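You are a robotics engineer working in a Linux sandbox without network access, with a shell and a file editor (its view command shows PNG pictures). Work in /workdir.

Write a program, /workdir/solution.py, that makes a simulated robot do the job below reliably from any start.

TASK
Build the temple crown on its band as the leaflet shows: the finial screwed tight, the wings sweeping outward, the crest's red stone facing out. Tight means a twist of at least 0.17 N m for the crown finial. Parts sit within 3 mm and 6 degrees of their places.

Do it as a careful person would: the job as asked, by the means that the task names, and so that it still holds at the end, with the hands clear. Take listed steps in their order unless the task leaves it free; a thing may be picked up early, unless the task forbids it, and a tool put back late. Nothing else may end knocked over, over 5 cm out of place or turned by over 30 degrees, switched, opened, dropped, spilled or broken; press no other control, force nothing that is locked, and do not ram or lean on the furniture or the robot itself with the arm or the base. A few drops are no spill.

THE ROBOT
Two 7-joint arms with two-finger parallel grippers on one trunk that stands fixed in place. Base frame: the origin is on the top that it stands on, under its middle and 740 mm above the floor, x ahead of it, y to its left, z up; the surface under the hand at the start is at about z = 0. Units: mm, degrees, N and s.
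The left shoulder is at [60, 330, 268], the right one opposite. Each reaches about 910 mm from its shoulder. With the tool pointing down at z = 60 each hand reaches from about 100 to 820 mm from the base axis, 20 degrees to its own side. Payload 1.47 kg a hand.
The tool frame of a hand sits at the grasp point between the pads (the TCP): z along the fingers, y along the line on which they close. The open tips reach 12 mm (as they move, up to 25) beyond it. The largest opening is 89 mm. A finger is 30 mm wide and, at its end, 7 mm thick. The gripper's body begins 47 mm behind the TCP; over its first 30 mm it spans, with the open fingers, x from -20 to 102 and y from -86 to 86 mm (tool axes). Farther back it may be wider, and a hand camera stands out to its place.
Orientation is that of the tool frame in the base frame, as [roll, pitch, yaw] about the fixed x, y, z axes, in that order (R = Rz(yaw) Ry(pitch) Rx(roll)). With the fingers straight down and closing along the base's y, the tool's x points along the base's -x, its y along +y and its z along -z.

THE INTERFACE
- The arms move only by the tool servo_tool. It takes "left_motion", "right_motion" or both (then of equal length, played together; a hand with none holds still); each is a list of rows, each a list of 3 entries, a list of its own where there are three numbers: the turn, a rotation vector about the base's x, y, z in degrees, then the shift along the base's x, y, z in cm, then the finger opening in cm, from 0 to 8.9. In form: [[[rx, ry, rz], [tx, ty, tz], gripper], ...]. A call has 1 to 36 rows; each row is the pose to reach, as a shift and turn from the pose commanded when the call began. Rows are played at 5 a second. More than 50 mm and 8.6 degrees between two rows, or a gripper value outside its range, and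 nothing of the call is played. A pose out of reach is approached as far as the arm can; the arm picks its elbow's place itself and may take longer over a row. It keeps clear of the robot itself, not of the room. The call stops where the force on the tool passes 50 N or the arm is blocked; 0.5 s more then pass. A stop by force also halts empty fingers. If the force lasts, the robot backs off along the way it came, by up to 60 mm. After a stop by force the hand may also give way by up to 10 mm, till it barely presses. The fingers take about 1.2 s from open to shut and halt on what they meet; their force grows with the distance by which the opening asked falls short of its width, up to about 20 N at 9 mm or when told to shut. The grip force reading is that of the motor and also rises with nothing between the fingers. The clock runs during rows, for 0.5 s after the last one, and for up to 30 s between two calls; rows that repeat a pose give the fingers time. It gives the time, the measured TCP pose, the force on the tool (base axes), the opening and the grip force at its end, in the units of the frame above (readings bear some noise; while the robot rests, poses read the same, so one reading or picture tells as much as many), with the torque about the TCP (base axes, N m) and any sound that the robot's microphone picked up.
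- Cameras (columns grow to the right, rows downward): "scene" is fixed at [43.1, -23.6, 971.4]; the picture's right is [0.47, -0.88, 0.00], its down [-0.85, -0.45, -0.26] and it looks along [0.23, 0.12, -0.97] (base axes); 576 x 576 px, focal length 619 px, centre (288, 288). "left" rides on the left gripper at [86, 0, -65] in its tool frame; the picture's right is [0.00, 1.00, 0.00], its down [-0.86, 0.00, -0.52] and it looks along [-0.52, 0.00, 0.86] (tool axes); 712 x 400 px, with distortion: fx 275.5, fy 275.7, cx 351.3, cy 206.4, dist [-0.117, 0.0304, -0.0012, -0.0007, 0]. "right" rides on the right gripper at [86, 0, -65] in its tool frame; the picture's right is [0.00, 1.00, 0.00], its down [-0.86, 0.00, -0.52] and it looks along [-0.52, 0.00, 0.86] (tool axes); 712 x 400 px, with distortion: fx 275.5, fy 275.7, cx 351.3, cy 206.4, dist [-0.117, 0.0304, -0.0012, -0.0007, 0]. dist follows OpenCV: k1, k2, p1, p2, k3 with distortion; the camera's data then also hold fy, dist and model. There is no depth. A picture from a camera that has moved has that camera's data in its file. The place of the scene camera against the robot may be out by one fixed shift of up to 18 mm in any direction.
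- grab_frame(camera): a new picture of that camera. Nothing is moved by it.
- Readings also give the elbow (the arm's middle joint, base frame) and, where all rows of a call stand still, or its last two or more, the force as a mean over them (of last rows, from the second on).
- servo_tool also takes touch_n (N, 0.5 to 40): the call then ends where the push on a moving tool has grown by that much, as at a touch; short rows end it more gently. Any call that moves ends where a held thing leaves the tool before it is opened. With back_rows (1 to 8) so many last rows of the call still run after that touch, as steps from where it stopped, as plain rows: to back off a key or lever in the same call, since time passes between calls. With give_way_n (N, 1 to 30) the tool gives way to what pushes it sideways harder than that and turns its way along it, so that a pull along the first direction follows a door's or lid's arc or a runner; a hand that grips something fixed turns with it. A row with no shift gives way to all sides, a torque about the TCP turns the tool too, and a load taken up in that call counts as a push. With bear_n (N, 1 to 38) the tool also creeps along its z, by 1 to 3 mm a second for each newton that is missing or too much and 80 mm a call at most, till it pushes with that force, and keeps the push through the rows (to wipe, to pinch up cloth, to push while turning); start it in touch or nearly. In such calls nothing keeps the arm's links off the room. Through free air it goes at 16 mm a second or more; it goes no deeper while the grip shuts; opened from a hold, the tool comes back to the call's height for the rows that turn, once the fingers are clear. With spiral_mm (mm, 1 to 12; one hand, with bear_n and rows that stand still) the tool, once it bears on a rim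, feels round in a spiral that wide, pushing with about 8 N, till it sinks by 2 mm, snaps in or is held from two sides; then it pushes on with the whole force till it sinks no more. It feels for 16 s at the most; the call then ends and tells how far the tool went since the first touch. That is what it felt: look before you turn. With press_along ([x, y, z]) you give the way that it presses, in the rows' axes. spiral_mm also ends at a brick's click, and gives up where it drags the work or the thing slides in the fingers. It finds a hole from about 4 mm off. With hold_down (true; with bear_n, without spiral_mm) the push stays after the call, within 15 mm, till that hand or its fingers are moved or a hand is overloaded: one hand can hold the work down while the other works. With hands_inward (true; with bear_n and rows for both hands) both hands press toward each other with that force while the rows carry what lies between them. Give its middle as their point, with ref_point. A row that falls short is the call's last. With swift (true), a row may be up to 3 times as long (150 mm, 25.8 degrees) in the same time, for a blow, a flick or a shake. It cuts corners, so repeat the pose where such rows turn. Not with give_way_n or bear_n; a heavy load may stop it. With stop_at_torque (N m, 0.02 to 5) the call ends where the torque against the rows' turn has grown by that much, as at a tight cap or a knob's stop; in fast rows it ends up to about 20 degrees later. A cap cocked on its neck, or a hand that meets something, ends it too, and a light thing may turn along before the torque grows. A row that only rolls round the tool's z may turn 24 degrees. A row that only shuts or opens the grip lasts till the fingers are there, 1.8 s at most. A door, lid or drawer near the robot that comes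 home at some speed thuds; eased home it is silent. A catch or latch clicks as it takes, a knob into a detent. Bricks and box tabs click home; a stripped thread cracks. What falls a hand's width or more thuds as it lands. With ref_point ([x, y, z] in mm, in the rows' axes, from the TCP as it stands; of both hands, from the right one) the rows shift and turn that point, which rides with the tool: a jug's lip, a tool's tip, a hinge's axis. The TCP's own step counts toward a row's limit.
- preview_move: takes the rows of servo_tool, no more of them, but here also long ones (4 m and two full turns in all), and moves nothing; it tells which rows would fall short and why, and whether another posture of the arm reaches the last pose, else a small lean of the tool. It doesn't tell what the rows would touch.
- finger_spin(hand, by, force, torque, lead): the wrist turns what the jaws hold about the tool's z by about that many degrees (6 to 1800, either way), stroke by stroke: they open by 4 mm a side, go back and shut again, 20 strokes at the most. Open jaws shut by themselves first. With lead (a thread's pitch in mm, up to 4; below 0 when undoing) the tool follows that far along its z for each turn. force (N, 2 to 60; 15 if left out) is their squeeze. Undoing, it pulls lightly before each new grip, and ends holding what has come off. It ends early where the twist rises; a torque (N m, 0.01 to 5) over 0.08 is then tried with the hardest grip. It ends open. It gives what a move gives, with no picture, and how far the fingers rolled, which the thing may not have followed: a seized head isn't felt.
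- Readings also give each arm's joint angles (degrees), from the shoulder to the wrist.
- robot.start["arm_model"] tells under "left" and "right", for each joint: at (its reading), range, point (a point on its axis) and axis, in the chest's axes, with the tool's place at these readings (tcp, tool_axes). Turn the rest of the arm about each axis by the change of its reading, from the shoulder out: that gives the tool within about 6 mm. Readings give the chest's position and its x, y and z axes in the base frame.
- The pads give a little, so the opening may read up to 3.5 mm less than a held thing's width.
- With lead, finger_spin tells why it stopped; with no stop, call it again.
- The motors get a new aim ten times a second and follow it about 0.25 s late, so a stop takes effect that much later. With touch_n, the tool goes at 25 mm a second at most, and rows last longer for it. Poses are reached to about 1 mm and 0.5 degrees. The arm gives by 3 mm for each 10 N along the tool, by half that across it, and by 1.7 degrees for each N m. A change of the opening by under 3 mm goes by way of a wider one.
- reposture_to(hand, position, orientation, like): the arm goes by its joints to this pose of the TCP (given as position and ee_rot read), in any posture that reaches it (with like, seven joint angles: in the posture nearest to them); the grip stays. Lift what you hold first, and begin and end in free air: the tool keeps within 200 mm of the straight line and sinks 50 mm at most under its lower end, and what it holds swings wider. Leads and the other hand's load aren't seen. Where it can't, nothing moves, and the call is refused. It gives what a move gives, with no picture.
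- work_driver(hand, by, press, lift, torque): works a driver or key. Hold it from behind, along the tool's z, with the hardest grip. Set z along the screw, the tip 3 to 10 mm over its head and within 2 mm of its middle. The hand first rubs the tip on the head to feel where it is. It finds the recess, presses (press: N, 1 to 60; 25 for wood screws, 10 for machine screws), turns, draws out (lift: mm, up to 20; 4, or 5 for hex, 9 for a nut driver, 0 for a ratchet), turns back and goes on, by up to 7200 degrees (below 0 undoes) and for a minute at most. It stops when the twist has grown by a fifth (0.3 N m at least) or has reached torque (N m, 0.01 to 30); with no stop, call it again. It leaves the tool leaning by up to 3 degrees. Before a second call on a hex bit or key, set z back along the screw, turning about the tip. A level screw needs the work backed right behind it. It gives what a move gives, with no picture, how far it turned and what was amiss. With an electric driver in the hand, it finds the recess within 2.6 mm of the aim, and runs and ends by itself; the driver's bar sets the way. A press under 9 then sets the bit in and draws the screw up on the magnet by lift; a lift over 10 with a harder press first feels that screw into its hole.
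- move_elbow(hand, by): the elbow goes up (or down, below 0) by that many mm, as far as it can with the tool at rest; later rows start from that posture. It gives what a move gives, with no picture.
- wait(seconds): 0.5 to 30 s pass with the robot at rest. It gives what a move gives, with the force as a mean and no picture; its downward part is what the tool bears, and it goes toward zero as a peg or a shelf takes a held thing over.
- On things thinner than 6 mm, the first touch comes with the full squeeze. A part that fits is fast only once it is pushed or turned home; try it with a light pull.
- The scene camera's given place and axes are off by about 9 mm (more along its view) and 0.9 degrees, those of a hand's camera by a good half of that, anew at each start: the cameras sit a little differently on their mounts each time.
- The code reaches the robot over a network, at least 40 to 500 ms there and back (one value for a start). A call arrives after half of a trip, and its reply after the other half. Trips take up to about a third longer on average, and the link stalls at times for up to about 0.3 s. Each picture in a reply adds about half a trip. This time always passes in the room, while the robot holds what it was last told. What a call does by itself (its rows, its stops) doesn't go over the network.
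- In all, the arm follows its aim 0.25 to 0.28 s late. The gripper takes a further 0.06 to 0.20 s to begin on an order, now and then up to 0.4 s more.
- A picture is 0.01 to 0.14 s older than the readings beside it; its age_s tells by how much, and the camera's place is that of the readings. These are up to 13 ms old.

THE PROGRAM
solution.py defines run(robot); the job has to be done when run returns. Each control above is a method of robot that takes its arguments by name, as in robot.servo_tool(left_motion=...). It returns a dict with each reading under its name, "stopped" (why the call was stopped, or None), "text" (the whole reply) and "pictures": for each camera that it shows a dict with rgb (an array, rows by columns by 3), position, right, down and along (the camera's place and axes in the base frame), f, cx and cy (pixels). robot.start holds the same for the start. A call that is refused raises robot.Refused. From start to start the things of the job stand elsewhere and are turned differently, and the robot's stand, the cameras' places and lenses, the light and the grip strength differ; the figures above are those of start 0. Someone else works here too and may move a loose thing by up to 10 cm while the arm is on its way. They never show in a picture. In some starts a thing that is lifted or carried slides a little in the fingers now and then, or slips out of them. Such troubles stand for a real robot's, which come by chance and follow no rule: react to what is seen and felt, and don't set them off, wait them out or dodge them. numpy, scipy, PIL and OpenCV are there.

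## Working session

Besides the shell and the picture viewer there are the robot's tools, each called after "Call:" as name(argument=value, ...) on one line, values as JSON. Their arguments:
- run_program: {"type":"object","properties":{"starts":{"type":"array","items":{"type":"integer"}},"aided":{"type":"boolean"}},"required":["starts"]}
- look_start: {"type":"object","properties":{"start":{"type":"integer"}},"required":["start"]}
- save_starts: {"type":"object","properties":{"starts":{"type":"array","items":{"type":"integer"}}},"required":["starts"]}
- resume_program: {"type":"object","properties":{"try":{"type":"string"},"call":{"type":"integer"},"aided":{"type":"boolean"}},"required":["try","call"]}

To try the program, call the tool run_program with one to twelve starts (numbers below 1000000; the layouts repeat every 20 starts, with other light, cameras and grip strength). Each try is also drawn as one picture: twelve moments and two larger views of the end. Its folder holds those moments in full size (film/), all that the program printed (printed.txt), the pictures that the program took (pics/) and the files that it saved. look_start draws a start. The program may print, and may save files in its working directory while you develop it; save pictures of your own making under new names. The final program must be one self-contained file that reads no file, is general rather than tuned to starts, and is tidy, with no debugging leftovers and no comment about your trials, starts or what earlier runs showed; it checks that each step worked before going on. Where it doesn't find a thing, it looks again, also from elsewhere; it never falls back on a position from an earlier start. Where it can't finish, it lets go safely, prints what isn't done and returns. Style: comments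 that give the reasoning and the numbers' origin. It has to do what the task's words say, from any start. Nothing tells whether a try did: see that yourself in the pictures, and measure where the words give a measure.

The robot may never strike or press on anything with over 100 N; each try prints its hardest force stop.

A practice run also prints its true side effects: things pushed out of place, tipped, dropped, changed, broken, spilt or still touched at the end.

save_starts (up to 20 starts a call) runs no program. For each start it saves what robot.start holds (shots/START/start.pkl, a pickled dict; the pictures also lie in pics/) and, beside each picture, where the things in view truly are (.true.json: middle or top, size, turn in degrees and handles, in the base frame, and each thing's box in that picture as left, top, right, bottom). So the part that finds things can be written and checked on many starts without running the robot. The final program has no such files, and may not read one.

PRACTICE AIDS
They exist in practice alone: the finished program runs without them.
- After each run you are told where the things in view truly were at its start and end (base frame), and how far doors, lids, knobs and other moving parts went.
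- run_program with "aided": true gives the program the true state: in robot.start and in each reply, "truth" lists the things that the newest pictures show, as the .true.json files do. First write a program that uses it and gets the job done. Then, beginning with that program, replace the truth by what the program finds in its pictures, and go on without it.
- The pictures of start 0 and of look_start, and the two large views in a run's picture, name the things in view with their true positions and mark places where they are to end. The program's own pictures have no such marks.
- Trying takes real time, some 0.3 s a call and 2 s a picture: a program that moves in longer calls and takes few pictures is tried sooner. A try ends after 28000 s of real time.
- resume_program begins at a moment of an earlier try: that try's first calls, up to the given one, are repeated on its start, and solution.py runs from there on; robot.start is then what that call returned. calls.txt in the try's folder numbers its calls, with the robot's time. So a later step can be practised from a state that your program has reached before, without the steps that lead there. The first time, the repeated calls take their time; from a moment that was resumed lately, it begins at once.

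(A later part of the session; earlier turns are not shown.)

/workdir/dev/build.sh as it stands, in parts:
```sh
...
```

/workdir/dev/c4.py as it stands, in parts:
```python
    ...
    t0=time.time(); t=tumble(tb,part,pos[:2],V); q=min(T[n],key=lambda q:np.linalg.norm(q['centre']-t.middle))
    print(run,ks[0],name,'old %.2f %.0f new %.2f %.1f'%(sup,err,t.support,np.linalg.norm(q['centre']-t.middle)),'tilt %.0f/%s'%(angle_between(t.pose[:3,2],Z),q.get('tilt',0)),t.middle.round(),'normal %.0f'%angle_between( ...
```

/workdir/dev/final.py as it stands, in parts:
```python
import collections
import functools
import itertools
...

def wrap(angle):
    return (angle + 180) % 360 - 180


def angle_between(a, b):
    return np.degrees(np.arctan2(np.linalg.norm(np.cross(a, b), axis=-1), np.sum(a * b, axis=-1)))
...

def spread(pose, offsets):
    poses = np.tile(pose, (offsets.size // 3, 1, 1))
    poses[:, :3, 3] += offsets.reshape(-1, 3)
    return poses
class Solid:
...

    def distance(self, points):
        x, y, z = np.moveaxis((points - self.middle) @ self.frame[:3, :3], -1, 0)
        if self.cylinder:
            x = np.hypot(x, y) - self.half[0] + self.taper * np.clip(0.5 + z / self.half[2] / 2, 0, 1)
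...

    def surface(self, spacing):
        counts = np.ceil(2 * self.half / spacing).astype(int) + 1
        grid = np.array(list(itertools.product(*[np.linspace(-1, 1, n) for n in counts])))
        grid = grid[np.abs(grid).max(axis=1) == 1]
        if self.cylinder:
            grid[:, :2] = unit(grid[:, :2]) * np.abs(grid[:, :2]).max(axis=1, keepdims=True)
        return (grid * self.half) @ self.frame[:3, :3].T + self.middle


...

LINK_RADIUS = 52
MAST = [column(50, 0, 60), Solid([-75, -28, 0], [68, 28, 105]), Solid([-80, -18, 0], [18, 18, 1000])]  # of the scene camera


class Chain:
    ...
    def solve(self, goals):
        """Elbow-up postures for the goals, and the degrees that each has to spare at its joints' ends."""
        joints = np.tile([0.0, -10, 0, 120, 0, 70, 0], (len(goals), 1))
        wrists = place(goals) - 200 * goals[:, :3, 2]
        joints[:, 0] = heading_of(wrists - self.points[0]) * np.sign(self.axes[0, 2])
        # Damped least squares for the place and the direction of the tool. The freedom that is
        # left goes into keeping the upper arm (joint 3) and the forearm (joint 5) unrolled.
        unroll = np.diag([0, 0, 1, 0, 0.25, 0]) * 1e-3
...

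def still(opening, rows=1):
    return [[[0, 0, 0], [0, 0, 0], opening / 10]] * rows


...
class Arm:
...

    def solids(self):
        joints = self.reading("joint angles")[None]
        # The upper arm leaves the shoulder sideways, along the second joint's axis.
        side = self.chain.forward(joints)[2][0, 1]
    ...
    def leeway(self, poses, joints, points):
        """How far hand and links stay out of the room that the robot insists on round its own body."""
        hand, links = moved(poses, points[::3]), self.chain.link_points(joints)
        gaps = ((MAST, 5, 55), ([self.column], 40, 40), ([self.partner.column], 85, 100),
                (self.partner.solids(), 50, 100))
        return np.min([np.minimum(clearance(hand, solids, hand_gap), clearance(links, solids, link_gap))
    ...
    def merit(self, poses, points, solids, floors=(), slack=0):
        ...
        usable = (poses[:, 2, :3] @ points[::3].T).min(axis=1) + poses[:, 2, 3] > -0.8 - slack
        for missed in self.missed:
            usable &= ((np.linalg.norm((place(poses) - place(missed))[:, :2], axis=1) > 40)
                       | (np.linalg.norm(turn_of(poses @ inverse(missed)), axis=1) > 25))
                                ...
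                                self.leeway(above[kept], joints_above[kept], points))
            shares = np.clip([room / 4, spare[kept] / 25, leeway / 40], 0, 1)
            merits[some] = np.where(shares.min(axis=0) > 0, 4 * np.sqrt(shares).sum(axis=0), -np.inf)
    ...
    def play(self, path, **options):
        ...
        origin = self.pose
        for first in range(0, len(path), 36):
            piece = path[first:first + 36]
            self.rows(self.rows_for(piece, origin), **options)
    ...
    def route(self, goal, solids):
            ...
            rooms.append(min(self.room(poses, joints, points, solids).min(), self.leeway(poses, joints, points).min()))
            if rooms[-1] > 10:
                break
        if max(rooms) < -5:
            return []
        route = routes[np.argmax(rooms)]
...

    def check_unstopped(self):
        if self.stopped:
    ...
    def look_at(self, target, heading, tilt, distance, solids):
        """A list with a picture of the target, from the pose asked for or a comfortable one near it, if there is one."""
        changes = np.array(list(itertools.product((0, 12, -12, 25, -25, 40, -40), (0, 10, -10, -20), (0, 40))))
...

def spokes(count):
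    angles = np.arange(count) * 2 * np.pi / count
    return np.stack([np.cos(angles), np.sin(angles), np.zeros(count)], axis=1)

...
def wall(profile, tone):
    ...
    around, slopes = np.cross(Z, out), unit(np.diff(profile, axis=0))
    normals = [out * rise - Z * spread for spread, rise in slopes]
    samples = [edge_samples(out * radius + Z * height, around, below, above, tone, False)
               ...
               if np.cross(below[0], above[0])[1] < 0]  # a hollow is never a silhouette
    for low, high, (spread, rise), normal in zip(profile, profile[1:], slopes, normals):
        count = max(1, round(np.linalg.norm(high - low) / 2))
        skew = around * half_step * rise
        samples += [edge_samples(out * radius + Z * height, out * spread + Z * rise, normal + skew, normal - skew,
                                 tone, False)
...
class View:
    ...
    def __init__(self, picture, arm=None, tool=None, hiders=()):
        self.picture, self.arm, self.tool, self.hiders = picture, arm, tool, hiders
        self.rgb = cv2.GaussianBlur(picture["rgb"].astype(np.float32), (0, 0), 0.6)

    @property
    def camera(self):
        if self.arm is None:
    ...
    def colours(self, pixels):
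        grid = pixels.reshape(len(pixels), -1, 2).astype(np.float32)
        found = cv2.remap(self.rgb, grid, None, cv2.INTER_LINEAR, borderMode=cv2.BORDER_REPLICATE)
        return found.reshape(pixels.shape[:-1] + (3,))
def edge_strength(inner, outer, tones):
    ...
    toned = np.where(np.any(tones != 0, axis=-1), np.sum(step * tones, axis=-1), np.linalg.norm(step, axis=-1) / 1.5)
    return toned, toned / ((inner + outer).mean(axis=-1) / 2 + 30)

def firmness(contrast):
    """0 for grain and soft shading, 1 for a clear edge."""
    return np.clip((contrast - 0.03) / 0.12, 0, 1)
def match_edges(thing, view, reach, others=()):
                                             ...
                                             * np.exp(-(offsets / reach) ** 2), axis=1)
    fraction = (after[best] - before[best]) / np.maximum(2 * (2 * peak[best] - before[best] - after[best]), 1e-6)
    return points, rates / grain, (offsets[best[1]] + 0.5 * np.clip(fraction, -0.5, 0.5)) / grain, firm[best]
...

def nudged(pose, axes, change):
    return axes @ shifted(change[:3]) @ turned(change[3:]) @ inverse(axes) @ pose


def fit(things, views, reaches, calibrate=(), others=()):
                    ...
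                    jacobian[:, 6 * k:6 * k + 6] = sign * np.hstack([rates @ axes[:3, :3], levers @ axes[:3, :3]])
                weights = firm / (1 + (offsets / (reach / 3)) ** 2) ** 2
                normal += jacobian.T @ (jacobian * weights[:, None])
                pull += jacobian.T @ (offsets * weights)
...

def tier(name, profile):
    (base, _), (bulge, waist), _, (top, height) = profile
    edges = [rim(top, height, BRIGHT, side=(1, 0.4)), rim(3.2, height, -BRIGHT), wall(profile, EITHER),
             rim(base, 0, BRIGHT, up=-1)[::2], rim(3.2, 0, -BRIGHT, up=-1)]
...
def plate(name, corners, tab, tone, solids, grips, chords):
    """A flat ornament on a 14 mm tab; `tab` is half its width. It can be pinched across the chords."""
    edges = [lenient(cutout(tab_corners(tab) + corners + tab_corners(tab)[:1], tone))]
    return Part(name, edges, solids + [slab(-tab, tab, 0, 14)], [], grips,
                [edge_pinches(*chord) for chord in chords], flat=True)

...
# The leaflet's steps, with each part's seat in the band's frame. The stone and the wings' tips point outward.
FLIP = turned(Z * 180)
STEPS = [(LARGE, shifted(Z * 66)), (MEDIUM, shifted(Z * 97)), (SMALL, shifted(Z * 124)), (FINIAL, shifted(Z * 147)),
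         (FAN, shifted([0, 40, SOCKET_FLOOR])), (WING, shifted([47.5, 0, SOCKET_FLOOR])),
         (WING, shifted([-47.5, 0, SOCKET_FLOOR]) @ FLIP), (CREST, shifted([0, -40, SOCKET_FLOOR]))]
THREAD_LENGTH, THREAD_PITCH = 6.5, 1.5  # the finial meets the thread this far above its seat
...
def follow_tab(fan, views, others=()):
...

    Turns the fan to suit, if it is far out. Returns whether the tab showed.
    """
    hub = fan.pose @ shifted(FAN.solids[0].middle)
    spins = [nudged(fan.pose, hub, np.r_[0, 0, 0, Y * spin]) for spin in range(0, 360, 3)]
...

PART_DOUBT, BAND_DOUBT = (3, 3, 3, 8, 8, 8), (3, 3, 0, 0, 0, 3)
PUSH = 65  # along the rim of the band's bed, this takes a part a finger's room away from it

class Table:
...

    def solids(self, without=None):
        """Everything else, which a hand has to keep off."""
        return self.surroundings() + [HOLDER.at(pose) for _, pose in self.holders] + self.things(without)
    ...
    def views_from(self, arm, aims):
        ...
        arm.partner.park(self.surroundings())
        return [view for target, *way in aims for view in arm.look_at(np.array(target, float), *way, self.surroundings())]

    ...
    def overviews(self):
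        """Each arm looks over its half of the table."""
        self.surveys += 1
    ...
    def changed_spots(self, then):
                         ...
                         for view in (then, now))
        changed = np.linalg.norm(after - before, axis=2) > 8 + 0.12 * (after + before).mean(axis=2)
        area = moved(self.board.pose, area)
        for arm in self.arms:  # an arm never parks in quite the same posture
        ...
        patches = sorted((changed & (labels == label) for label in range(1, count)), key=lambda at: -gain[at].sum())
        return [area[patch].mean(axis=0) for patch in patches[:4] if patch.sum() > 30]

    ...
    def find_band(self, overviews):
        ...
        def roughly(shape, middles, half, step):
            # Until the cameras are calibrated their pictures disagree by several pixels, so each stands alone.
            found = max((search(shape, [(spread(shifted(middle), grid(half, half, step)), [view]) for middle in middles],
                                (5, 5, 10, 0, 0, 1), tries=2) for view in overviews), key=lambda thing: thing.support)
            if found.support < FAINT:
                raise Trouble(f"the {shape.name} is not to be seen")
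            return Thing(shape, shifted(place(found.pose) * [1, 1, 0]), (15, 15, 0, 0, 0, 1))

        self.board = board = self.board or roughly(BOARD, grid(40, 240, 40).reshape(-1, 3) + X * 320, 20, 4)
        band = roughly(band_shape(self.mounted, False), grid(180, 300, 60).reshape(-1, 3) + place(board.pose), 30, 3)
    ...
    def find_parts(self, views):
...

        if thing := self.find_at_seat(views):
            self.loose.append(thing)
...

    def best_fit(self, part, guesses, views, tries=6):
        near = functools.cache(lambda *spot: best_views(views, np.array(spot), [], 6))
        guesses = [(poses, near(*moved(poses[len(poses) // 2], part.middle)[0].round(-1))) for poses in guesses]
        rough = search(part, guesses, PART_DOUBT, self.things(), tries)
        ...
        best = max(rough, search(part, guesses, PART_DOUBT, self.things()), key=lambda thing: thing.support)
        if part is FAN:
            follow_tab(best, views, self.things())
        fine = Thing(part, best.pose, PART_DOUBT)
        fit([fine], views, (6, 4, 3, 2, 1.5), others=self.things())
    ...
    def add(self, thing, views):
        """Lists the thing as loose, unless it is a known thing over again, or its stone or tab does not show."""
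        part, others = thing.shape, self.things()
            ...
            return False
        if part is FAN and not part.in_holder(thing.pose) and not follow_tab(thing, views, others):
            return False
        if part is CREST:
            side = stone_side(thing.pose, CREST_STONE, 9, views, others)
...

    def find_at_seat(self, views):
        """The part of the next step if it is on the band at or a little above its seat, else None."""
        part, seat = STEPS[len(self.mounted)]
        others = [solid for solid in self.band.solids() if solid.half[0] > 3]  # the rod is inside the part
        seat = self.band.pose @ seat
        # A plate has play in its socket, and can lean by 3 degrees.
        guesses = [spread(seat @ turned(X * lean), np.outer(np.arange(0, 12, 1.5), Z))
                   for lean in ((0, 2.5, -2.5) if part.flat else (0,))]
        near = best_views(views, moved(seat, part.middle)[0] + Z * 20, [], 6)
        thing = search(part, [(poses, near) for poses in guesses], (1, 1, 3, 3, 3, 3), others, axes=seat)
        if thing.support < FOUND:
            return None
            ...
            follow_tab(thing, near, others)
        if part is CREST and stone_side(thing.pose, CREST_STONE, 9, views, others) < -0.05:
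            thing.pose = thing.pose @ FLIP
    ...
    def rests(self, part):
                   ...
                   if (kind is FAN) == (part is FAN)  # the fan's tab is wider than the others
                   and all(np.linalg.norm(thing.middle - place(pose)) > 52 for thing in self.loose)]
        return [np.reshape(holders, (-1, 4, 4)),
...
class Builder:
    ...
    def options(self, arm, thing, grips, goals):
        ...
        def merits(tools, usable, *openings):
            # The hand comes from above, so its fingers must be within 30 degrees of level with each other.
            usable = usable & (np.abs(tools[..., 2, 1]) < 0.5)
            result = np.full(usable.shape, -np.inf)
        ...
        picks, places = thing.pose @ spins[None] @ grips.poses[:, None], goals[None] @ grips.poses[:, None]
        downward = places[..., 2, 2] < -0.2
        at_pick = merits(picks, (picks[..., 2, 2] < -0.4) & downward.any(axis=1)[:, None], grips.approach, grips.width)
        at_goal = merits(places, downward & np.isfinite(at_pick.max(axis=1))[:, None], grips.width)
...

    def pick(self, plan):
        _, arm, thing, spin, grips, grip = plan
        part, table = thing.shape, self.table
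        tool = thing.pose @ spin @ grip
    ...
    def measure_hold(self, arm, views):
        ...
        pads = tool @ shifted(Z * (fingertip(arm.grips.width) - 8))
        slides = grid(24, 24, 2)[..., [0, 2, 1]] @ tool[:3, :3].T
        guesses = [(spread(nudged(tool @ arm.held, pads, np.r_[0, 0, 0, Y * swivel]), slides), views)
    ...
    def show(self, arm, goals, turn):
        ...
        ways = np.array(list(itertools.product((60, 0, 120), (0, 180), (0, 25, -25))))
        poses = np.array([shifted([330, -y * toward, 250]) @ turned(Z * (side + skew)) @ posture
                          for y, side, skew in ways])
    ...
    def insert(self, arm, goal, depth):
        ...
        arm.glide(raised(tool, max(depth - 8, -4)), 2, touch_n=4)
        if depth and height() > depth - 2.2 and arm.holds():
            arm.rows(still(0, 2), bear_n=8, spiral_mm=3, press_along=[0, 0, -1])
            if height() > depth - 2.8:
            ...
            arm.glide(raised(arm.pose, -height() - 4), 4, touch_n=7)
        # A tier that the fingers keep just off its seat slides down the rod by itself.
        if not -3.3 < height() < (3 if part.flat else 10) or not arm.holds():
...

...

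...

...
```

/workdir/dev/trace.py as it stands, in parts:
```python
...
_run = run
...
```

```bash
cd /workdir; cat > /tmp/e.py <<'EOF'
exec(open('/workdir/dev/sub.py').read())
sub('30','''    def check_unstopped(self):''','''    def descend(self, goal, name):
        """Comes down the last way to a pose beside the thing named, gently in case it is not quite there."""
        self.glide(raised(goal, 3), 10, touch_n=5)
        if self.stopped:
            raise Trouble(f"the hand met something on its way down to the {name}")
        self.settle(goal, 0.4)

    def check_unstopped(self):''')
sub('80','''        arm.glide(raised(tool, 3), 10, touch_n=5)
        if arm.stopped:
            raise Trouble("the hand met something on its way down to the finial")
        arm.settle(tool)
''','''        arm.descend(tool, FINIAL.name)
''')
sub('80','''        arm.glide(raised(tool, 3), 10, touch_n=4)
        if arm.stopped:
            raise Trouble(f"the hand met something on its way down behind the {thing.shape.name}")
        arm.settle(tool, 0.4)
''','''        arm.descend(tool, thing.shape.name)
''')
sub('70','''        if thing := self.find_at_seat(views):''','''        if thing := self.find_at_seat(views, *STEPS[len(self.mounted)]):''')
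sub('80','''table.find_at_seat(views) if band_seen''','''table.find_at_seat(views, part, seat) if band_seen''')
sub('70','''    def find_at_seat(self, views):
        """The part of the next step if it is on the band at or a little above its seat, else None."""
        part, seat = STEPS[len(self.mounted)]
        others = [solid for solid in self.band.solids() if solid.half[0] > 3]  # the rod is inside the part
        seat = self.band.pose @ seat
        # A plate has play in its socket, and can lean by 3 degrees.
        guesses = [spread(seat @ turned(X * lean), np.outer(np.arange(0, 12, 1.5), Z))
                   for lean in ((0, 2.5, -2.5) if part.flat else (0,))]
        near = best_views(views, moved(seat, part.middle)[0] + Z * 20, [], 6)
        thing = search(part, [(poses, near) for poses in guesses], (1, 1, 3, 3, 3, 3), others, axes=seat)
''','''    def find_at_seat(self, views, part, seat):
        """The part if it is on the band at or a little above the seat, else None."""
        others = [solid for solid in self.crown(without=seat) if solid.half[0] > 3]  # the rod is inside the part
        seat = self.band.pose @ seat
        # A plate has play in its socket, and can lean by up to 5 degrees about the middle of its tab.
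        leans = [nudged(seat, raised(seat, 7), np.r_[0, 0, 0, X * lean])
                 for lean in ((0, 2.5, -2.5, 5, -5) if part.flat else (0,))]
        near = best_views(views, moved(seat, part.middle)[0] + Z * 20, [], 6)
        guesses = [(spread(pose, np.outer(np.arange(0, 12, 1.5), Z)), near) for pose in leans]
        thing = search(part, guesses, (1, 1, 3, 3, 3, 3), others, len(guesses), axes=seat)
''')
sub('70','''    def solids(self, without=None):
        """Everything''','''    def crown(self, without):
        """The band with the parts on it, but for the one at that seat."""
        rest = [(part, seat) for part, seat in self.mounted if seat is not without]
        return Thing(band_shape(rest), self.band.pose).solids()

    def solids(self, without=None):
        """Everything''')
sub('50','''FLIP = turned(Z * 180)
STEPS = [(LARGE, shifted(Z * 66)), (MEDIUM, shifted(Z * 97)), (SMALL, shifted(Z * 124)), (FINIAL, shifted(Z * 147)),
         (FAN, shifted([0, 40, SOCKET_FLOOR])), (WING, shifted([47.5, 0, SOCKET_FLOOR])),
''','''FLIP, FAN_SEAT = turned(Z * 180), shifted([0, 40, SOCKET_FLOOR])
STEPS = [(LARGE, shifted(Z * 66)), (MEDIUM, shifted(Z * 97)), (SMALL, shifted(Z * 124)), (FINIAL, shifted(Z * 147)),
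         (FAN, FAN_SEAT), (WING, shifted([47.5, 0, SOCKET_FLOOR])),
''')
sub('80','''    def seated(self, part, seat, above=0):
        """The loose thing that is within 2.5 mm and 5 degrees of the seat, or up to so much higher; else None."""''','''    def straighten(self, fan, upright):
        """Takes the leaning fan by its edges and, without lifting it, sets it upright."""
        table, grips = self.table, FAN.grips[0]
        tools, solids = fan.pose @ grips.poses, table.solids() [:0] + table.surroundings() + table.crown(without=FAN_SEAT)
        table.park()
        merits = [arm.merit(tools, hand_points(grips.approach, grips.width), solids) - grips.costs for arm in self.arms]
        arm, tool = self.choose(tools, merits)
        arm.travel(raised(tool, 60), table.surroundings())
        arm.descend(tool, FAN.name)
        arm.set_opening(0)
        arm.settle(upright @ inverse(fan.pose) @ tool, 0.4)
        arm.set_opening(grips.approach)
        arm.glide(backed(arm.pose, 30), 10, touch_n=8)

    def check_fan(self):
        """The fan is top-heavy. If it tips over in its socket's play, its middle is 3.5 mm from its place."""
        table, upright = self.table, self.table.band.pose @ FAN_SEAT
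        target = place(table.band.pose) + Z * 70
        turns = np.array([-110, 0, 110]) + table.variation()
        fan = table.find_at_seat(table.orbit(table.nearest_arm(target), target, turns), FAN, FAN_SEAT)
        if fan is None:
            table.surveys += 1
            raise Trouble("the fan is not to be seen on the band")
        if np.linalg.norm(fan.middle - moved(upright, FAN.middle)[0]) > 2:
            self.straighten(fan, upright)
            raise Trouble("the fan had to be set upright")

    def seated(self, part, seat, above=0):
        """The loose thing that is within 2.5 mm and 6 degrees of the seat, or up to so much higher; else None."""'''.replace("table.solids() [:0] + ",""))
sub('80','distance < 2.5 and angle < 5:','distance < 2.5 and angle < 6:')
sub('80','''    for part, seat in STEPS:
        if not builder.mount(part, seat):
            break
    if not persist(lambda _: builder.clear_hands(), 3):
        print("Not done: the hands are not clear")
    undone = [part.name for part, _ in STEPS[len(builder.table.mounted):]]
''','''    fan_upright = True
    for part, seat in STEPS:
        if not builder.mount(part, seat):
            break
        if part in (FAN, CREST):  # before going on, and once more at the end
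            fan_upright = persist(lambda _: builder.check_fan(), 6)
    undone = [f"fitting the {part.name}" for part, _ in STEPS[len(builder.table.mounted):]]
    if not fan_upright:
        undone.append("setting the fan upright")
    if not persist(lambda _: builder.clear_hands(), 3):
        undone.append("clearing the hands")
''')
sub('/workdir/dev/trace.py','''lambda s, r, v: log('  at seat', r and (_desc(r), 'off', place(inverse(s.band.pose @ STEPS[len(s.mounted)][1]) @ r.pose))))''','''lambda s, r, v, part, seat: log('  at seat', r and (_desc(r), 'off', place(inverse(s.band.pose @ seat) @ r.pose))))''')
sub('/workdir/dev/trace.py',"'check_seat', 'step')","'check_seat', 'step', 'straighten', 'check_fan')")
EOF
python3 /tmp/e.py; cat dev/xf.py > dev/x7.py; cat >> dev/x7.py <<'EOF'
def _exp(robot):
    b, tb = _setup(robot); arm = b.arms[1]; arm.opening = 0
    arm.set_opening(89)
    arm.glide(backed(arm.pose, 30), 10, touch_n=8); _fan(robot, 'backed')
    tb.mounted = STEPS[:5]; tb.band.shape = band_shape(tb.mounted); up = tb.band.pose @ FAN_SEAT
    for lean in (4.5, -4.5, 4.5, -4.5, 3.5, -3.5):
        b.straighten(Thing(FAN, up), nudged(up, raised(up, 7), np.r_[0, 0, 0, X * lean])); _fan(robot, 'LEANED %s' % lean)
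        persist(lambda _: (b.check_fan()), 4); _fan(robot, 'CHECKED')
_wrap(Builder, 'choose', lambda s, r, *a: log('choose', r[0].side, r[1][:3, 2], np.max(a[1])))
_run = _exp
EOF
dev/mkx.sh dev/x7.py
```

```text
(no output)
```

Call:
resume_program(try="032_start25", call=470, aided=true)

```text
start 25: the program ran to its end; ended at 1584 s after 423 calls; force stops 0; side effects: none; picture: runs/035_start25/film.png
truly, at the start (base frame, mm): bedded crown band middle [246.0, -83.0, 85.0], turned 14.0 degrees; large crown tier middle [371.0, 109.0, 28.0], turned 168.0 degrees; medium crown tier middle [147.0, 90.0, 21.0], turned -22.0 degrees; small crown tier middle [363.0, 215.0, 24.0], turned -86.0 degrees; round crown fan middle [355.0, -250.0, 60.0], turned -90.0 degrees; leaf crest middle [195.0, -250.0, 48.0], turned -90.0 degrees; crown wing middle [275.0, -205.0, 46.0], turned -90.0 degrees; crown wing middle [275.0, -305.0, 46.0], turned -90.0 degrees; crown finial middle [191.0, 157.0, 33.0], turned -82.0 degrees; red work board middle [320.0, -50.0, 13.0], turned -90.0 degrees; crown leaflet middle [598.0, -15.0, 133.0], turned -90.0 degrees
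truly, at the end (base frame, mm): bedded crown band middle [246.0, -83.0, 85.0], turned 14.0 degrees; large crown tier middle [246.0, -84.0, 81.0], turned 141.0 degrees; medium crown tier middle [246.0, -84.0, 110.0], turned -53.0 degrees; small crown tier middle [246.0, -83.0, 135.0], turned -90.0 degrees; round crown fan middle [236.0, -45.0, 94.0], turned 15.0 degrees; leaf crest middle [195.0, -250.0, 48.0], turned -90.0 degrees; crown wing middle [275.0, -205.0, 46.0], turned -90.0 degrees; crown wing middle [275.0, -305.0, 46.0], turned -90.0 degrees; crown finial middle [246.0, -83.0, 168.0], turned -142.0 degrees; red work board middle [320.0, -50.0, 13.0], turned -90.0 degrees; purple coin case middle [275.0, 940.0, 8.0], turned -95.0 degrees; wooden cloth tray middle [355.0, 595.0, 10.0], turned 0.0 degrees; crown leaflet middle [598.0, -15.0, 133.0], turned -90.0 degrees
Trouble: the fan had to be set upright
Trouble: the right arm cannot reach its goal
Trouble: there is no room for either hand
Trouble: there is no room for either hand
Trouble: there is no room for either hand
Trouble: the fan had to be set upright
Trouble: the fan had to be set upright
Trouble: the fan had to be set upright
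```

```bash
cd /workdir; cat runs/035_start25/log.txt | grep -v 'route\|tab 0\|TROUBLE' | cut -c1-200
```

```text
  3   923    1 backed fan rel band [-0.3, 40.3, 9.0] tilt 0 yaw 0.0 [47.0, 141.0]
  6   930    1 choose right [ 0.1 -0.3 -0.9] 11.0
 26   959    1 LEANED 4.5 fan rel band [-0.0, 37.1, 9.0] tilt 5 yaw 0.0 [47.0, 141.0]
 41   981    3   at seat ('fan [237.2 -47.1  94. ] tilt 4 yaw 14 sup 0.78 | err [ 0.2 -0.1 -0. ] true tilt 5 yaw 14.0', 'off', array([-0. ,  0.5,  0.1]))
 44   988    3 choose left [ 0.1 -0.3 -1. ] 11.0
 63  1016    3 PRINT Trouble: the fan had to be set upright
 81  1044    5   at seat ('fan [236.6 -44.   93.8] tilt 0 yaw 14 sup 0.70 | err [-0.4  0.  -0.2] true tilt 0 yaw 15.0', 'off', array([ 0. ,  0.2, -0.2]))
 82  1044    5 CHECKED fan rel band [0.7, 40.0, 9.0] tilt 0 yaw 1.0 [47.0, 141.0]
 85  1052    5 choose right [ 0.1 -0.3 -0.9] 11.0
101  1076    5 LEANED -4.5 fan rel band [-0.3, 40.3, 9.0] tilt 0 yaw 0.0 [47.0, 141.0]
116  1097    7   at seat ('fan [236.1 -44.1  93.9] tilt 0 yaw 14 sup 0.71 | err [ 0.1 -0.1 -0.1] true tilt 0 yaw 14.0', 'off', array([-0.,  0., -0.]))
117  1097    7 CHECKED fan rel band [-0.3, 40.3, 9.0] tilt 0 yaw 0.0 [47.0, 141.0]
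120  1105    7 choose right [ 0.1 -0.3 -0.9] 11.0
138  1130    8 LEANED 4.5 fan rel band [-0.0, 37.1, 9.0] tilt 4 yaw 1.0 [47.0, 141.0]
153  1152    9   at seat ('fan [238.2 -47.4 106. ] tilt 170 yaw -165 sup 0.79 | err [ 1.2 -0.4 12. ] true tilt 4 yaw 15.0', 'off', array([  8.7,  -6.6, 105.2]))
156  1160    9 choose right [ 0.3 -0.9  0.3] 5.373206046808759
157  1163    9     REFUSED reposture_to it found no way there; nothing moved {'hand': array('right', dtype='<U5'), 'position': array([235.7, -42.8, 347.6]), 'orientation': array([ 31.2, -71.3,  74.8])
163  1171    9     servo_tool right {} [241.3 -47.6 346. ] w 88.9 F [0.3, -1.0, -0.1] | right hand out of reach, approached as far as the arm can: row 3 (row 3: the arm would meet the other arm; short
164  1172    9     servo_tool right {} [240.1 -47.1 323.7] w 88.9 F [-0.8, 0.5, -0.9] | right hand out of reach, approached as far as the arm can: row 1 (row 1: the arm would meet the other arm; short
164  1172    9 PRINT Trouble: the right arm cannot reach its goal
179  1192   10   at seat ('fan [238.2 -47.5 106.2] tilt 170 yaw -165 sup 0.78 | err [ 1.2 -0.5 12.2] true tilt 4 yaw 15.0', 'off', array([  8.3,  -6.7, 105.5]))
182  1199   10 PRINT Trouble: there is no room for either hand
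197  1221   12   at seat ('fan [238.1 -47.1 106.2] tilt 168 yaw -166 sup 0.75 | err [ 1.1 -0.1 12.2] true tilt 4 yaw 15.0', 'off', array([ 10.2,  -6.6, 105.1]))
200  1229   12 PRINT Trouble: there is no room for either hand
215  1250   13   at seat ('fan [238.1 -47.3 106.1] tilt 170 yaw -166 sup 0.75 | err [ 1.1 -0.3 12.1] true tilt 4 yaw 15.0', 'off', array([  7.9,  -6.7, 105.4]))
218  1259   13 PRINT Trouble: there is no room for either hand
219  1259   13 CHECKED fan rel band [-0.0, 37.1, 9.0] tilt 4 yaw 1.0 [47.0, 141.0]
219  1259   14 choose right [ 0.1 -0.3 -0.9] 11.0
235  1284   14 LEANED -4.5 fan rel band [-0.3, 40.3, 9.0] tilt 0 yaw 0.0 [47.0, 141.0]
250  1305   15   at seat ('fan [236.2 -44.3  93.9] tilt 0 yaw 14 sup 0.70 | err [ 0.2 -0.3 -0.1] true tilt 0 yaw 14.0', 'off', array([-0.1, -0.1, -0.1]))
251  1305   15 CHECKED fan rel band [-0.3, 40.3, 9.0] tilt 0 yaw 0.0 [47.0, 141.0]
254  1314   16 choose right [ 0.1 -0.3 -0.9] 11.0
273  1342   16 LEANED 3.5 fan rel band [-0.0, 37.1, 9.0] tilt 5 yaw 0.0 [47.0, 141.0]
288  1364   17   at seat ('fan [237.3 -47.2  94.3] tilt 4 yaw 14 sup 0.76 | err [ 0.3 -0.2  0.3] true tilt 5 yaw 14.0', 'off', array([0. , 0.4, 0.5]))
291  1372   17 choose left [ 0.1 -0.3 -1. ] 11.0
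310  1401   17 PRINT Trouble: the fan had to be set upright
328  1430   18   at seat ('fan [236.5 -44.1  93.8] tilt 0 yaw 14 sup 0.73 | err [ 0.5 -0.1 -0.2] true tilt 0 yaw 15.0', 'off', array([-0. ,  0. , -0.2]))
329  1430   18 CHECKED fan rel band [-0.3, 40.3, 9.0] tilt 0 yaw 1.0 [47.0, 141.0]
332  1438   19 choose right [ 0.1 -0.3 -0.9] 11.0
346  1460   19 LEANED -3.5 fan rel band [-0.8, 42.4, 9.0] tilt 4 yaw 0.0 [47.0, 141.0]
361  1482   20   at seat ('fan [235.5 -42.   93.8] tilt 4 yaw 13 sup 0.70 | err [ 0.5  0.  -0.2] true tilt 4 yaw 14.0', 'off', array([-0.1, -0.7, -0. ]))
364  1489   21 choose right [ 0.1 -0.4 -0.9] 11.0
377  1512   21 PRINT Trouble: the fan had to be set upright
392  1534   22   at seat ('fan [236.6 -46.3  93.8] tilt 3 yaw 13 sup 0.70 | err [-0.4 -0.3 -0.2] true tilt 3 yaw 14.0', 'off', array([-0. ,  0.6, -0. ]))
395  1541   23 choose right [ 0.1 -0.4 -0.9] 10.5
406  1560   23 PRINT Trouble: the fan had to be set upright
421  1582   24   at seat ('fan [236.1 -44.4  94.2] tilt 0 yaw 14 sup 0.71 | err [0.1 0.6 0.2] true tilt 0 yaw 15.0', 'off', array([-0.1, -0.2,  0.3]))
422  1582   24 CHECKED fan rel band [-0.5, 39.3, 9.0] tilt 0 yaw 1.0 [47.0, 141.0]
422  1582   24 END
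```

```bash
cd /workdir; grep 'tab 0' runs/035_start25/log.txt | awk '{printf "%s/%s ", $5,$6}'; cat > /tmp/e.py <<'EOF'
exec(open('/workdir/dev/sub.py').read())
sub('70','''        if part is FAN:
            follow_tab(thing, near, others)
        if part is CREST and''','''        if part is CREST and''')
sub('60','''    Turns the fan to suit, if it is far out. Returns whether the tab showed.
    """
''','''    Turns the fan to suit, if it is far out. Returns whether it is clear where the tab is.
    """
    if FAN.in_holder(fan.pose):
        return True
''')
sub('70','''        if part is FAN and not part.in_holder(thing.pose) and not follow_tab(thing, views, others):
            return False
''','''        if part is FAN and not follow_tab(thing, views, others):
            return False
        # The board's frame has a plate's colour and width, but a plate that fits it is sunk in the board.
        floors = [Solid(floor.low + 3 * (X + Y), floor.high - 3 * (X + Y), floor.cylinder, floor.frame)
                  for floor in self.floors()]
        if clearance(thing.edge_points()[None], floors)[0] < -2:
            return False
''')
sub('70','''unless it is a known thing over again, or its stone or tab does not show."""''','''unless it cannot be there, or its stone or tab does not show."""''')
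sub('80','''    def check_fan(self):
        """The fan is top-heavy. If it tips over in its socket's play, its middle is 3.5 mm from its place."""
        table, upright = self.table, self.table.band.pose @ FAN_SEAT
        target = place(table.band.pose) + Z * 70
        turns = np.array([-110, 0, 110]) + table.variation()
        fan = table.find_at_seat(table.orbit(table.nearest_arm(target), target, turns), FAN, FAN_SEAT)
        if fan is None:
            table.surveys += 1
            raise Trouble("the fan is not to be seen on the band")
''','''    def check_fan(self, number):
        """The fan is top-heavy. If it tips over in its socket's play, its middle is 3.3 mm from its place."""
        table, target = self.table, place(self.table.band.pose) + Z * 70
        views = table.orbit(table.nearest_arm(target), target, np.array([-110, 0, 110]) + 20 * number)
        fan = table.find_at_seat(views, FAN, FAN_SEAT) if table.refit_band(views) else None
        if fan is None:
            raise Trouble("the fan is not to be seen on the band")
        upright = table.band.pose @ FAN_SEAT
''')
sub('80','persist(lambda _: builder.check_fan(), 6)','persist(builder.check_fan, 8)')
sub('/workdir/dev/c4.py','tb.floors())[0]','[Solid(f.low + 3 * (X + Y), f.high - 3 * (X + Y), f.cylinder, f.frame) for f in tb.floors()])[0]')
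EOF
python3 /tmp/e.py; dev/build.sh; (timeout 550 python3 dev/c4.py 0 > /tmp/a0 2>&1 & timeout 550 python3 dev/c4.py 1 > /tmp/a1 2>&1; wait); cat /tmp/a0 /tmp/a1
```

```text
0.41/62 0.17/54 0.17/56 0.62/55 0.60/55 0.52/55 0.55/55 0.20/49 0.36/60 0.18/57 0.23/60 0.34/62 0.20/55 1872 solution.py
135 62
028_start11 129 wing old 0.61 1 new 0.67 1.3 tilt 89/90 [ 296. -128.   14.] normal 3 pen -0.6 272
029_start5 169 crest old 0.37 211 new 0.44 227.2 tilt 35/90 [ 172. -250.   22.] normal 55 pen -6.9 202
030_start16 90 wing old 0.41 100 new 0.52 128.0 tilt 77/0 [ 168. -269.   16.] normal 43 pen -3.0 231
030_start16 176 finial old 0.36 11 new 0.54 0.6 tilt 101/101 [320.  -4.  26.] normal 84 pen 3.5 374
030_start16 176 crest old 0.38 10 new 0.67 1.4 tilt 91/90 [320.  -1.  15.] normal 2 pen 0.4 328
032_start33 90 fan old 0.40 8 new 0.78 0.2 tilt 127/127 [ 257. -145.   46.] normal 45 pen -0.1 434
032_start33 133 wing old 0.39 468 new 0.39 470.8 tilt 85/12 [470. 270.  22.] normal 58 pen -3.1 303
032_start33 165 wing old 0.44 479 new 0.50 476.3 tilt 82/12 [275. 317.  23.] normal 67 pen -2.6 301
032_start33 188 wing old 0.35 440 new 0.38 434.5 tilt 84/12 [470. 230.  22.] normal 122 pen -2.9 310
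135 62
029_start5 149 crest old 0.32 9 new 0.68 1.0 tilt 89/90 [343. -98.  14.] normal 3 pen -0.7 286
030_start16 61 wing old 0.40 85 new 0.40 85.3 tilt 89/90 [322.  -1.  15.] normal 179 pen 0.4 320
030_start16 113 small tier old 0.55 1 new 0.56 0.6 tilt 116/114 [354.  25.  28.] normal 89 pen 0.1 316
030_start16 176 wing old 0.35 79 new 0.41 84.4 tilt 91/90 [320.   2.  15.] normal 1 pen 0.4 320
030_start16 203 finial old 0.59 158 new 0.18 177.7 tilt 60/101 [157. -74.  20.] normal 96 pen -1.4 374
032_start33 90 wing old 0.50 1 new 0.51 1.1 tilt 11/12 [ 278. -160.   45.] normal 97 pen 1.9 222
032_start33 153 wing old 0.36 392 new 0.40 396.7 tilt 73/12 [473. 185.  13.] normal 61 pen -5.1 301
032_start33 184 wing old 0.42 335 new 0.42 335.2 tilt 74/12 [474. 111.  16.] normal 57 pen -3.2 301
032_start33 216 wing old 0.52 1 new 0.52 0.9 tilt 11/12 [ 278. -160.   45.] normal 97 pen 1.8 215
```

```bash
cd /workdir; dev/build.sh; python3 - <<'EOF'
import ast,re,collections
s=open('/workdir/dev/final.py').read(); t=ast.parse(s)
defs=set(); uses=collections.Counter()
for n in ast.walk(t):
    if isinstance(n,(ast.FunctionDef,ast.ClassDef)): defs.add(n.name)
    if isinstance(n,ast.Name):
        if isinstance(n.ctx,ast.Store): defs.add(n.id)
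        else: uses[n.id]+=1
    if isinstance(n,ast.Attribute):
        if isinstance(n.ctx,ast.Store): defs.add(n.attr)
        else: uses[n.attr]+=1
print('unused',[d for d in defs if not uses[d]])
for f in ast.walk(t):
    if isinstance(f,ast.FunctionDef):
        loads={n.id for n in ast.walk(f) if isinstance(n,ast.Name) and isinstance(n.ctx,ast.Load)}
        st={n.id for n in ast.walk(f) if isinstance(n,ast.Name) and isinstance(n.ctx,ast.Store)}|{a.arg for a in f.args.args}
        u=st-loads-{'_','self'}
        if u: print(f.name,u)
print([ (i+1,len(l)) for i,l in enumerate(s.splitlines()) if len(l)>120])
print('no doc:',[f.name for f in ast.walk(t) if isinstance(f,ast.FunctionDef) and not ast.get_docstring(f) and len(f.body)>3])
EOF
```

```text
1872 solution.py
unused ['_', 'wrap', 'run']
covers {'pose'}
[(194, 124), (510, 121), (1100, 122), (1161, 121)]
no doc: ['tier', 'run', 'distance', 'surface', '__init__', '__init__', 'solids', '__init__', '__init__', '__init__', 'best_fit', 'pick', 'merits']
```

```bash
cd /workdir; cat > /tmp/e.py <<'EOF'
exec(open('/workdir/dev/sub.py').read())
sub('10','''import collections
import functools''','''"""Builds the temple crown on its band, in the leaflet's order.

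Things are found by fitting their known outlines to pictures from the hand cameras, which are first calibrated on
the board and the band. Each part is picked up with a grip that also suits its seat, measured in the hand by the
other hand's camera, lowered by touch, and checked on the band. After any trouble (a part that was moved, has slid
or has fallen) the table is surveyed again, and the step goes on from what the new pictures show.
"""
import collections
import functools''')
sub('10','''def wrap(angle):
    return (angle + 180) % 360 - 180


''','')
sub('10','''def spread(pose, offsets):
''','''def spread(pose, offsets):
    """The pose shifted by each of the offsets."""
''')
sub('10','''    def distance(self, points):
''','''    def distance(self, points):
        """How far each point is from the surface; below 0 inside."""
''')
sub('10','''    def surface(self, spacing):
        counts = np.ceil(2 * self.half / spacing).astype(int) + 1
        grid = np.array(list(itertools.product(*[np.linspace(-1, 1, n) for n in counts])))
        grid = grid[np.abs(grid).max(axis=1) == 1]
        if self.cylinder:
            grid[:, :2] = unit(grid[:, :2]) * np.abs(grid[:, :2]).max(axis=1, keepdims=True)
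        return (grid * self.half) @ self.frame[:3, :3].T + self.middle''','''    def surface(self, spacing):
        """Points all over the surface."""
        counts = np.ceil(2 * self.half / spacing).astype(int) + 1
        points = np.array(list(itertools.product(*[np.linspace(-1, 1, n) for n in counts])))
        points = points[np.abs(points).max(axis=1) == 1]
        if self.cylinder:
            points[:, :2] = unit(points[:, :2]) * np.abs(points[:, :2]).max(axis=1, keepdims=True)
        return (points * self.half) @ self.frame[:3, :3].T + self.middle''')
sub('20','''LINK_RADIUS = 52
MAST = [column(50, 0, 60), Solid([-75, -28, 0], [68, 28, 105]), Solid([-80, -18, 0], [18, 18, 1000])]  # of the scene camera
''','''LINK_RADIUS = 52  # of the arm's thickest links
# The scene camera's mast stands between the arms: foot, clamp and pole.
MAST = [column(50, 0, 60), Solid([-75, -28, 0], [68, 28, 105]), Solid([-80, -18, 0], [18, 18, 1000])]
''')
sub('20','''        joints = np.tile([0.0, -10, 0, 120, 0, 70, 0], (len(goals), 1))
''','''        joints = np.tile([0.0, -10, 0, 120, 0, 70, 0], (len(goals), 1))  # elbow up, fingers down
''')
sub('20','''        # Damped least squares for the place and the direction of the tool. The freedom that is
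        # left goes into keeping the upper arm (joint 3) and the forearm (joint 5) unrolled.''','''        # Damped least squares for the place and the direction of the tool; 150 mm weigh as much as a radian.
        # The freedom that is left goes into keeping the upper arm (joint 3) and the forearm (joint 5) unrolled.''')
sub('30','''def still(opening, rows=1):
''','''def still(opening, rows=1):
    """Rows that keep the tool where it is. Like all rows, they are in cm."""
''')
sub('30','''    def solids(self):
        joints =''','''    def solids(self):
        """The whole arm where it now is."""
        joints =''')
sub('30','''        """How far hand and links stay out of the room that the robot insists on round its own body."""
        hand, links = moved(poses, points[::3]), self.chain.link_points(joints)
''','''        """How far hand and links stay out of the room that the robot insists on round its own body."""
        hand, links = moved(poses, points[::3]), self.chain.link_points(joints)
        # The gaps for the hand's surface and for the links' middle; any nearer, and preview_move reports a shortfall.
''')
sub('30','''        for missed in self.missed:
''','''        for missed in self.missed:  # a pose much like one that has failed would fail too
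''')
sub('30','''            shares = np.clip(''','''            # More than 4 mm of room, 25 degrees at the joints or 40 mm of leeway is no further gain.
            shares = np.clip(''')
sub('30','''        for first in range(0, len(path), 36):
''','''        for first in range(0, len(path), 36):  # the most rows that a call takes
''')
sub('30','''            if rooms[-1] > 10:
                break
        if max(rooms) < -5:
''','''            if rooms[-1] > 10:
                break
        if max(rooms) < -5:  # the margins are wider than this
''')
sub('30','''        """A list with a picture of the target, from the pose asked for or a comfortable one near it, if there is one."""''',
'''        """A list with a picture of the target, from the pose asked for or an easy one near it; else an empty list."""''')
sub('40','''def spokes(count):
''','''def spokes(count):
    """Level directions all round, in equal steps."""
''')
sub('40','''    normals = [out * rise - Z * spread for spread, rise in slopes]''','''    normals = [out * rise - Z * flare for flare, rise in slopes]''')
sub('40','''    for low, high, (spread, rise), normal in''','''    for low, high, (flare, rise), normal in''')
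sub('40','''out * spread + Z * rise, normal + skew''','''out * flare + Z * rise, normal + skew''')
sub('40','''        grid = pixels.reshape(len(pixels), -1, 2).astype(np.float32)
        found = cv2.remap(self.rgb, grid, None,''','''        spots = pixels.reshape(len(pixels), -1, 2).astype(np.float32)
        found = cv2.remap(self.rgb, spots, None,''')
sub('40','''(0, 0), 0.6)

    @property
    def camera''','''(0, 0), 0.6)  # against the sensor's noise

    @property
    def camera''')
sub('40','''    return toned, toned / ((inner + outer).mean(axis=-1) / 2 + 30)''','''    return toned, toned / ((inner + outer).mean(axis=-1) / 2 + 30)  # the 30 keeps noise in the dark from counting''')
sub('40','''    """0 for grain and soft shading, 1 for a clear edge."""''','''    """0 for noise and soft shading, which stay under 3 % of the brightness; 1 for a clear edge of 15 %."""''')
sub('40','''    fraction = (after[best]''','''    # A parabola through the peak and its neighbours places the edge between two samples.
    fraction = (after[best]''')
sub('40','''def nudged(pose, axes, change):
''','''def nudged(pose, axes, change):
    """The pose after a shift along and a turn about the given axes."""
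''')
sub('40','''                weights = firm / (1 + (offsets / (reach / 3)) ** 2) ** 2
''','''                weights = firm / (1 + (offsets / (reach / 3)) ** 2) ** 2  # a far edge is likely some other thing's
''')
sub('50','''def tier(name, profile):
''','''def tier(name, profile):
    """A bell with a hole for the rod; its profile is (radius, height) at foot, bulge, shoulder and top."""
''')
sub('50','''    """A flat ornament on a 14 mm tab; `tab` is half its width. It can be pinched across the chords."""''',
'''    """A flat ornament on a 14 mm tab; `tab` is half its width.

    It can be pinched across the chords (length, middle x, middle z, skew), whose ends have nearly parallel edges.
    """''')
sub('70','''PART_DOUBT, BAND_DOUBT = (3, 3, 3, 8, 8, 8), (3, 3, 0, 0, 0, 3)
''','''# A search leaves about one of its steps in doubt. The band can only slide and turn on the board.
PART_DOUBT, BAND_DOUBT = (3, 3, 3, 8, 8, 8), (3, 3, 0, 0, 0, 3)
''')
sub('70','''        return [view for target, *way in aims for view in arm.look_at(np.array(target, float), *way, self.surroundings())]''',
'''        return [view for target, *way in aims for view in arm.look_at(np.array(target), *way, self.surroundings())]''')
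sub('70','''        """Each arm looks over its half of the table."""''','''        """Each arm looks over its half of the table: the outer part, the inner part, and back toward the mast."""''')
sub('70','''        changed = np.linalg.norm(after - before, axis=2) > 8 + 0.12 * (after + before).mean(axis=2)
''','''        changed = np.linalg.norm(after - before, axis=2) > 8 + 0.12 * (after + before).mean(axis=2)  # above noise
''')
sub('70','''for patch in patches[:4] if patch.sum() > 30]''','''for patch in patches[:4] if patch.sum() > 30]  # a quarter of the finial''')
sub('70','''            found = max((search(shape, [(spread(shifted(middle), grid(half, half, step)), [view]) for middle in middles],
                                (5, 5, 10, 0, 0, 1), tries=2) for view in overviews), key=lambda thing: thing.support)
            if found.support < FAINT:
''','''            tiles = [spread(shifted(middle), grid(half, half, step)) for middle in middles]
            found = max((search(shape, [(poses, [view]) for poses in tiles], (5, 5, 10, 0, 0, 1), tries=2)
                         for view in overviews), key=lambda thing: thing.support, default=None)
            if found is None or found.support < FAINT:
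''')
sub('70','''        self.board = board = self.board or roughly(''','''        # The board lies square to the robot, anywhere within its reach; the band is anywhere on the board.
        self.board = board = self.board or roughly(''')
sub('70','''    def best_fit(self, part, guesses, views, tries=6):
''','''    def best_fit(self, part, guesses, views, tries=6):
        """The part where it fits the pictures best. A guess is an array of poses that differ by a small shift."""
''')
sub('70','''> 52 for thing in self.loose)]''','''> 52 for thing in self.loose)]  # is empty''')
sub('80','''    def pick(self, plan):
''','''    def pick(self, plan):
        """Looks at the thing once more from just above it, grips it, and lifts it a little."""
''')
sub('80','''            # The hand comes from above, so its fingers must be within 30 degrees of level with each other.
''','''            # The hand comes from above, so its fingers must be within 30 degrees of level with each other,
            # and the more level the better.
''')
sub('80','''        downward = places[..., 2, 2] < -0.2
''','''        downward = places[..., 2, 2] < -0.2  # over the band the hand may lie flatter than over the table
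''')
sub('80','''        slides = grid(24, 24, 2)''','''        slides = grid(24, 24, 2)''')
sub('80','''        poses = np.array([shifted([330, -y * toward, 250])''','''        # Both arms are at ease half-way out over the table, a little to the side of the one that holds the part.
        poses = np.array([shifted([330, -y * toward, 250])''')
sub('80','''        if depth and height() > depth - 2.2 and arm.holds():
            arm.rows(''','''        if depth and height() > depth - 2.2 and arm.holds():  # it has landed on the rim
            arm.rows(''')
sub('80','''        # A tier that the fingers keep just off its seat slides down the rod by itself.
''','''        # The hand was sent 4 mm too deep, so it has to have stopped short of that. A tier that the fingers keep
        # just off its seat slides down the rod by itself.
''')
sub('80','''        for turn in (0, 20, -20):
            try:''','''        for turn in (0, 20, -20):  # as long as the part stays in the hand, it is measured anew from another side
            try:''')
sub('80','''    def put_down(self, arm, rests):
''','''    def put_down(self, arm, rests):
        """Leaves the held part in one of the resting poses."""
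''')
sub('80','''    def clear_hands(self):
''','''    def clear_hands(self):
        """Leaves both hands empty, open and away from the board."""
''')
sub('80','''def run(robot):
''','''def run(robot):
    """Builds the crown, and prints what is left undone."""
''')
EOF
python3 /tmp/e.py; dev/build.sh; awk 'length>120{print FILENAME":"FNR": "length}' dev/src/*.py; grep -n "for turn in (0, 20, -20)" -A3 dev/src/80*; grep -c wrap dev/trace.py; grep -n '[^_]wrap(' dev/*.py | head
```

```text
1901 solution.py
205:        for turn in (0, 20, -20):  # as long as the part stays in the hand, it is measured anew from another side
206-            try:
207-                best = self.bring(arm, table.band.pose @ seats, depth + 25, turn)
208-                if not table.refit_band([arm.look()], arm.load_solids()) and not turn:
17
dev/base.py:9:def wrap(a): return (a+180)%360-180
dev/base.py:26:        rel0=-j7+wrap(t0-azi(h,p0)+j7); rel1=wrap(t1-azi(h,p))
dev/base.py:28:        if abs(wrap(dt))<15 and np.linalg.norm(p-p0)<60: dt=wrap(dt)
dev/v1.py:6:    print(run[-10:],'%.1fs'%(time.time()-t0),place(band.pose)[:2]-t['centre'][:2],'%.2f'%wrap(turn_of(band.pose)[2]-t['yaw']),place(board.pose)[:2]-b['centre'][:2],'%.2f'%turn_of(board.pose)[2],'sup %.2f %.2f'%(band.support,board.support),cal(A['left']),cal(A['right']))
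dev/v8.py:22:    print('     ',place(band.pose)-tb,'yaw err %.1f'%wrap(heading_of(band.pose[:3,0])-T['bedded crown band'][0]['yaw']),'flip',[round(float(t.support),3) for t in c],'sup %.2f %.2f'%(band.support,board.support),'%.1f'%(time.time()-t1),flush=True)
dev/x1.py:16:            if abs(np.unwrap(np.r_[right.reading("joint angles")[6],jj[:,6]],period=360)[-1])<180: break
```

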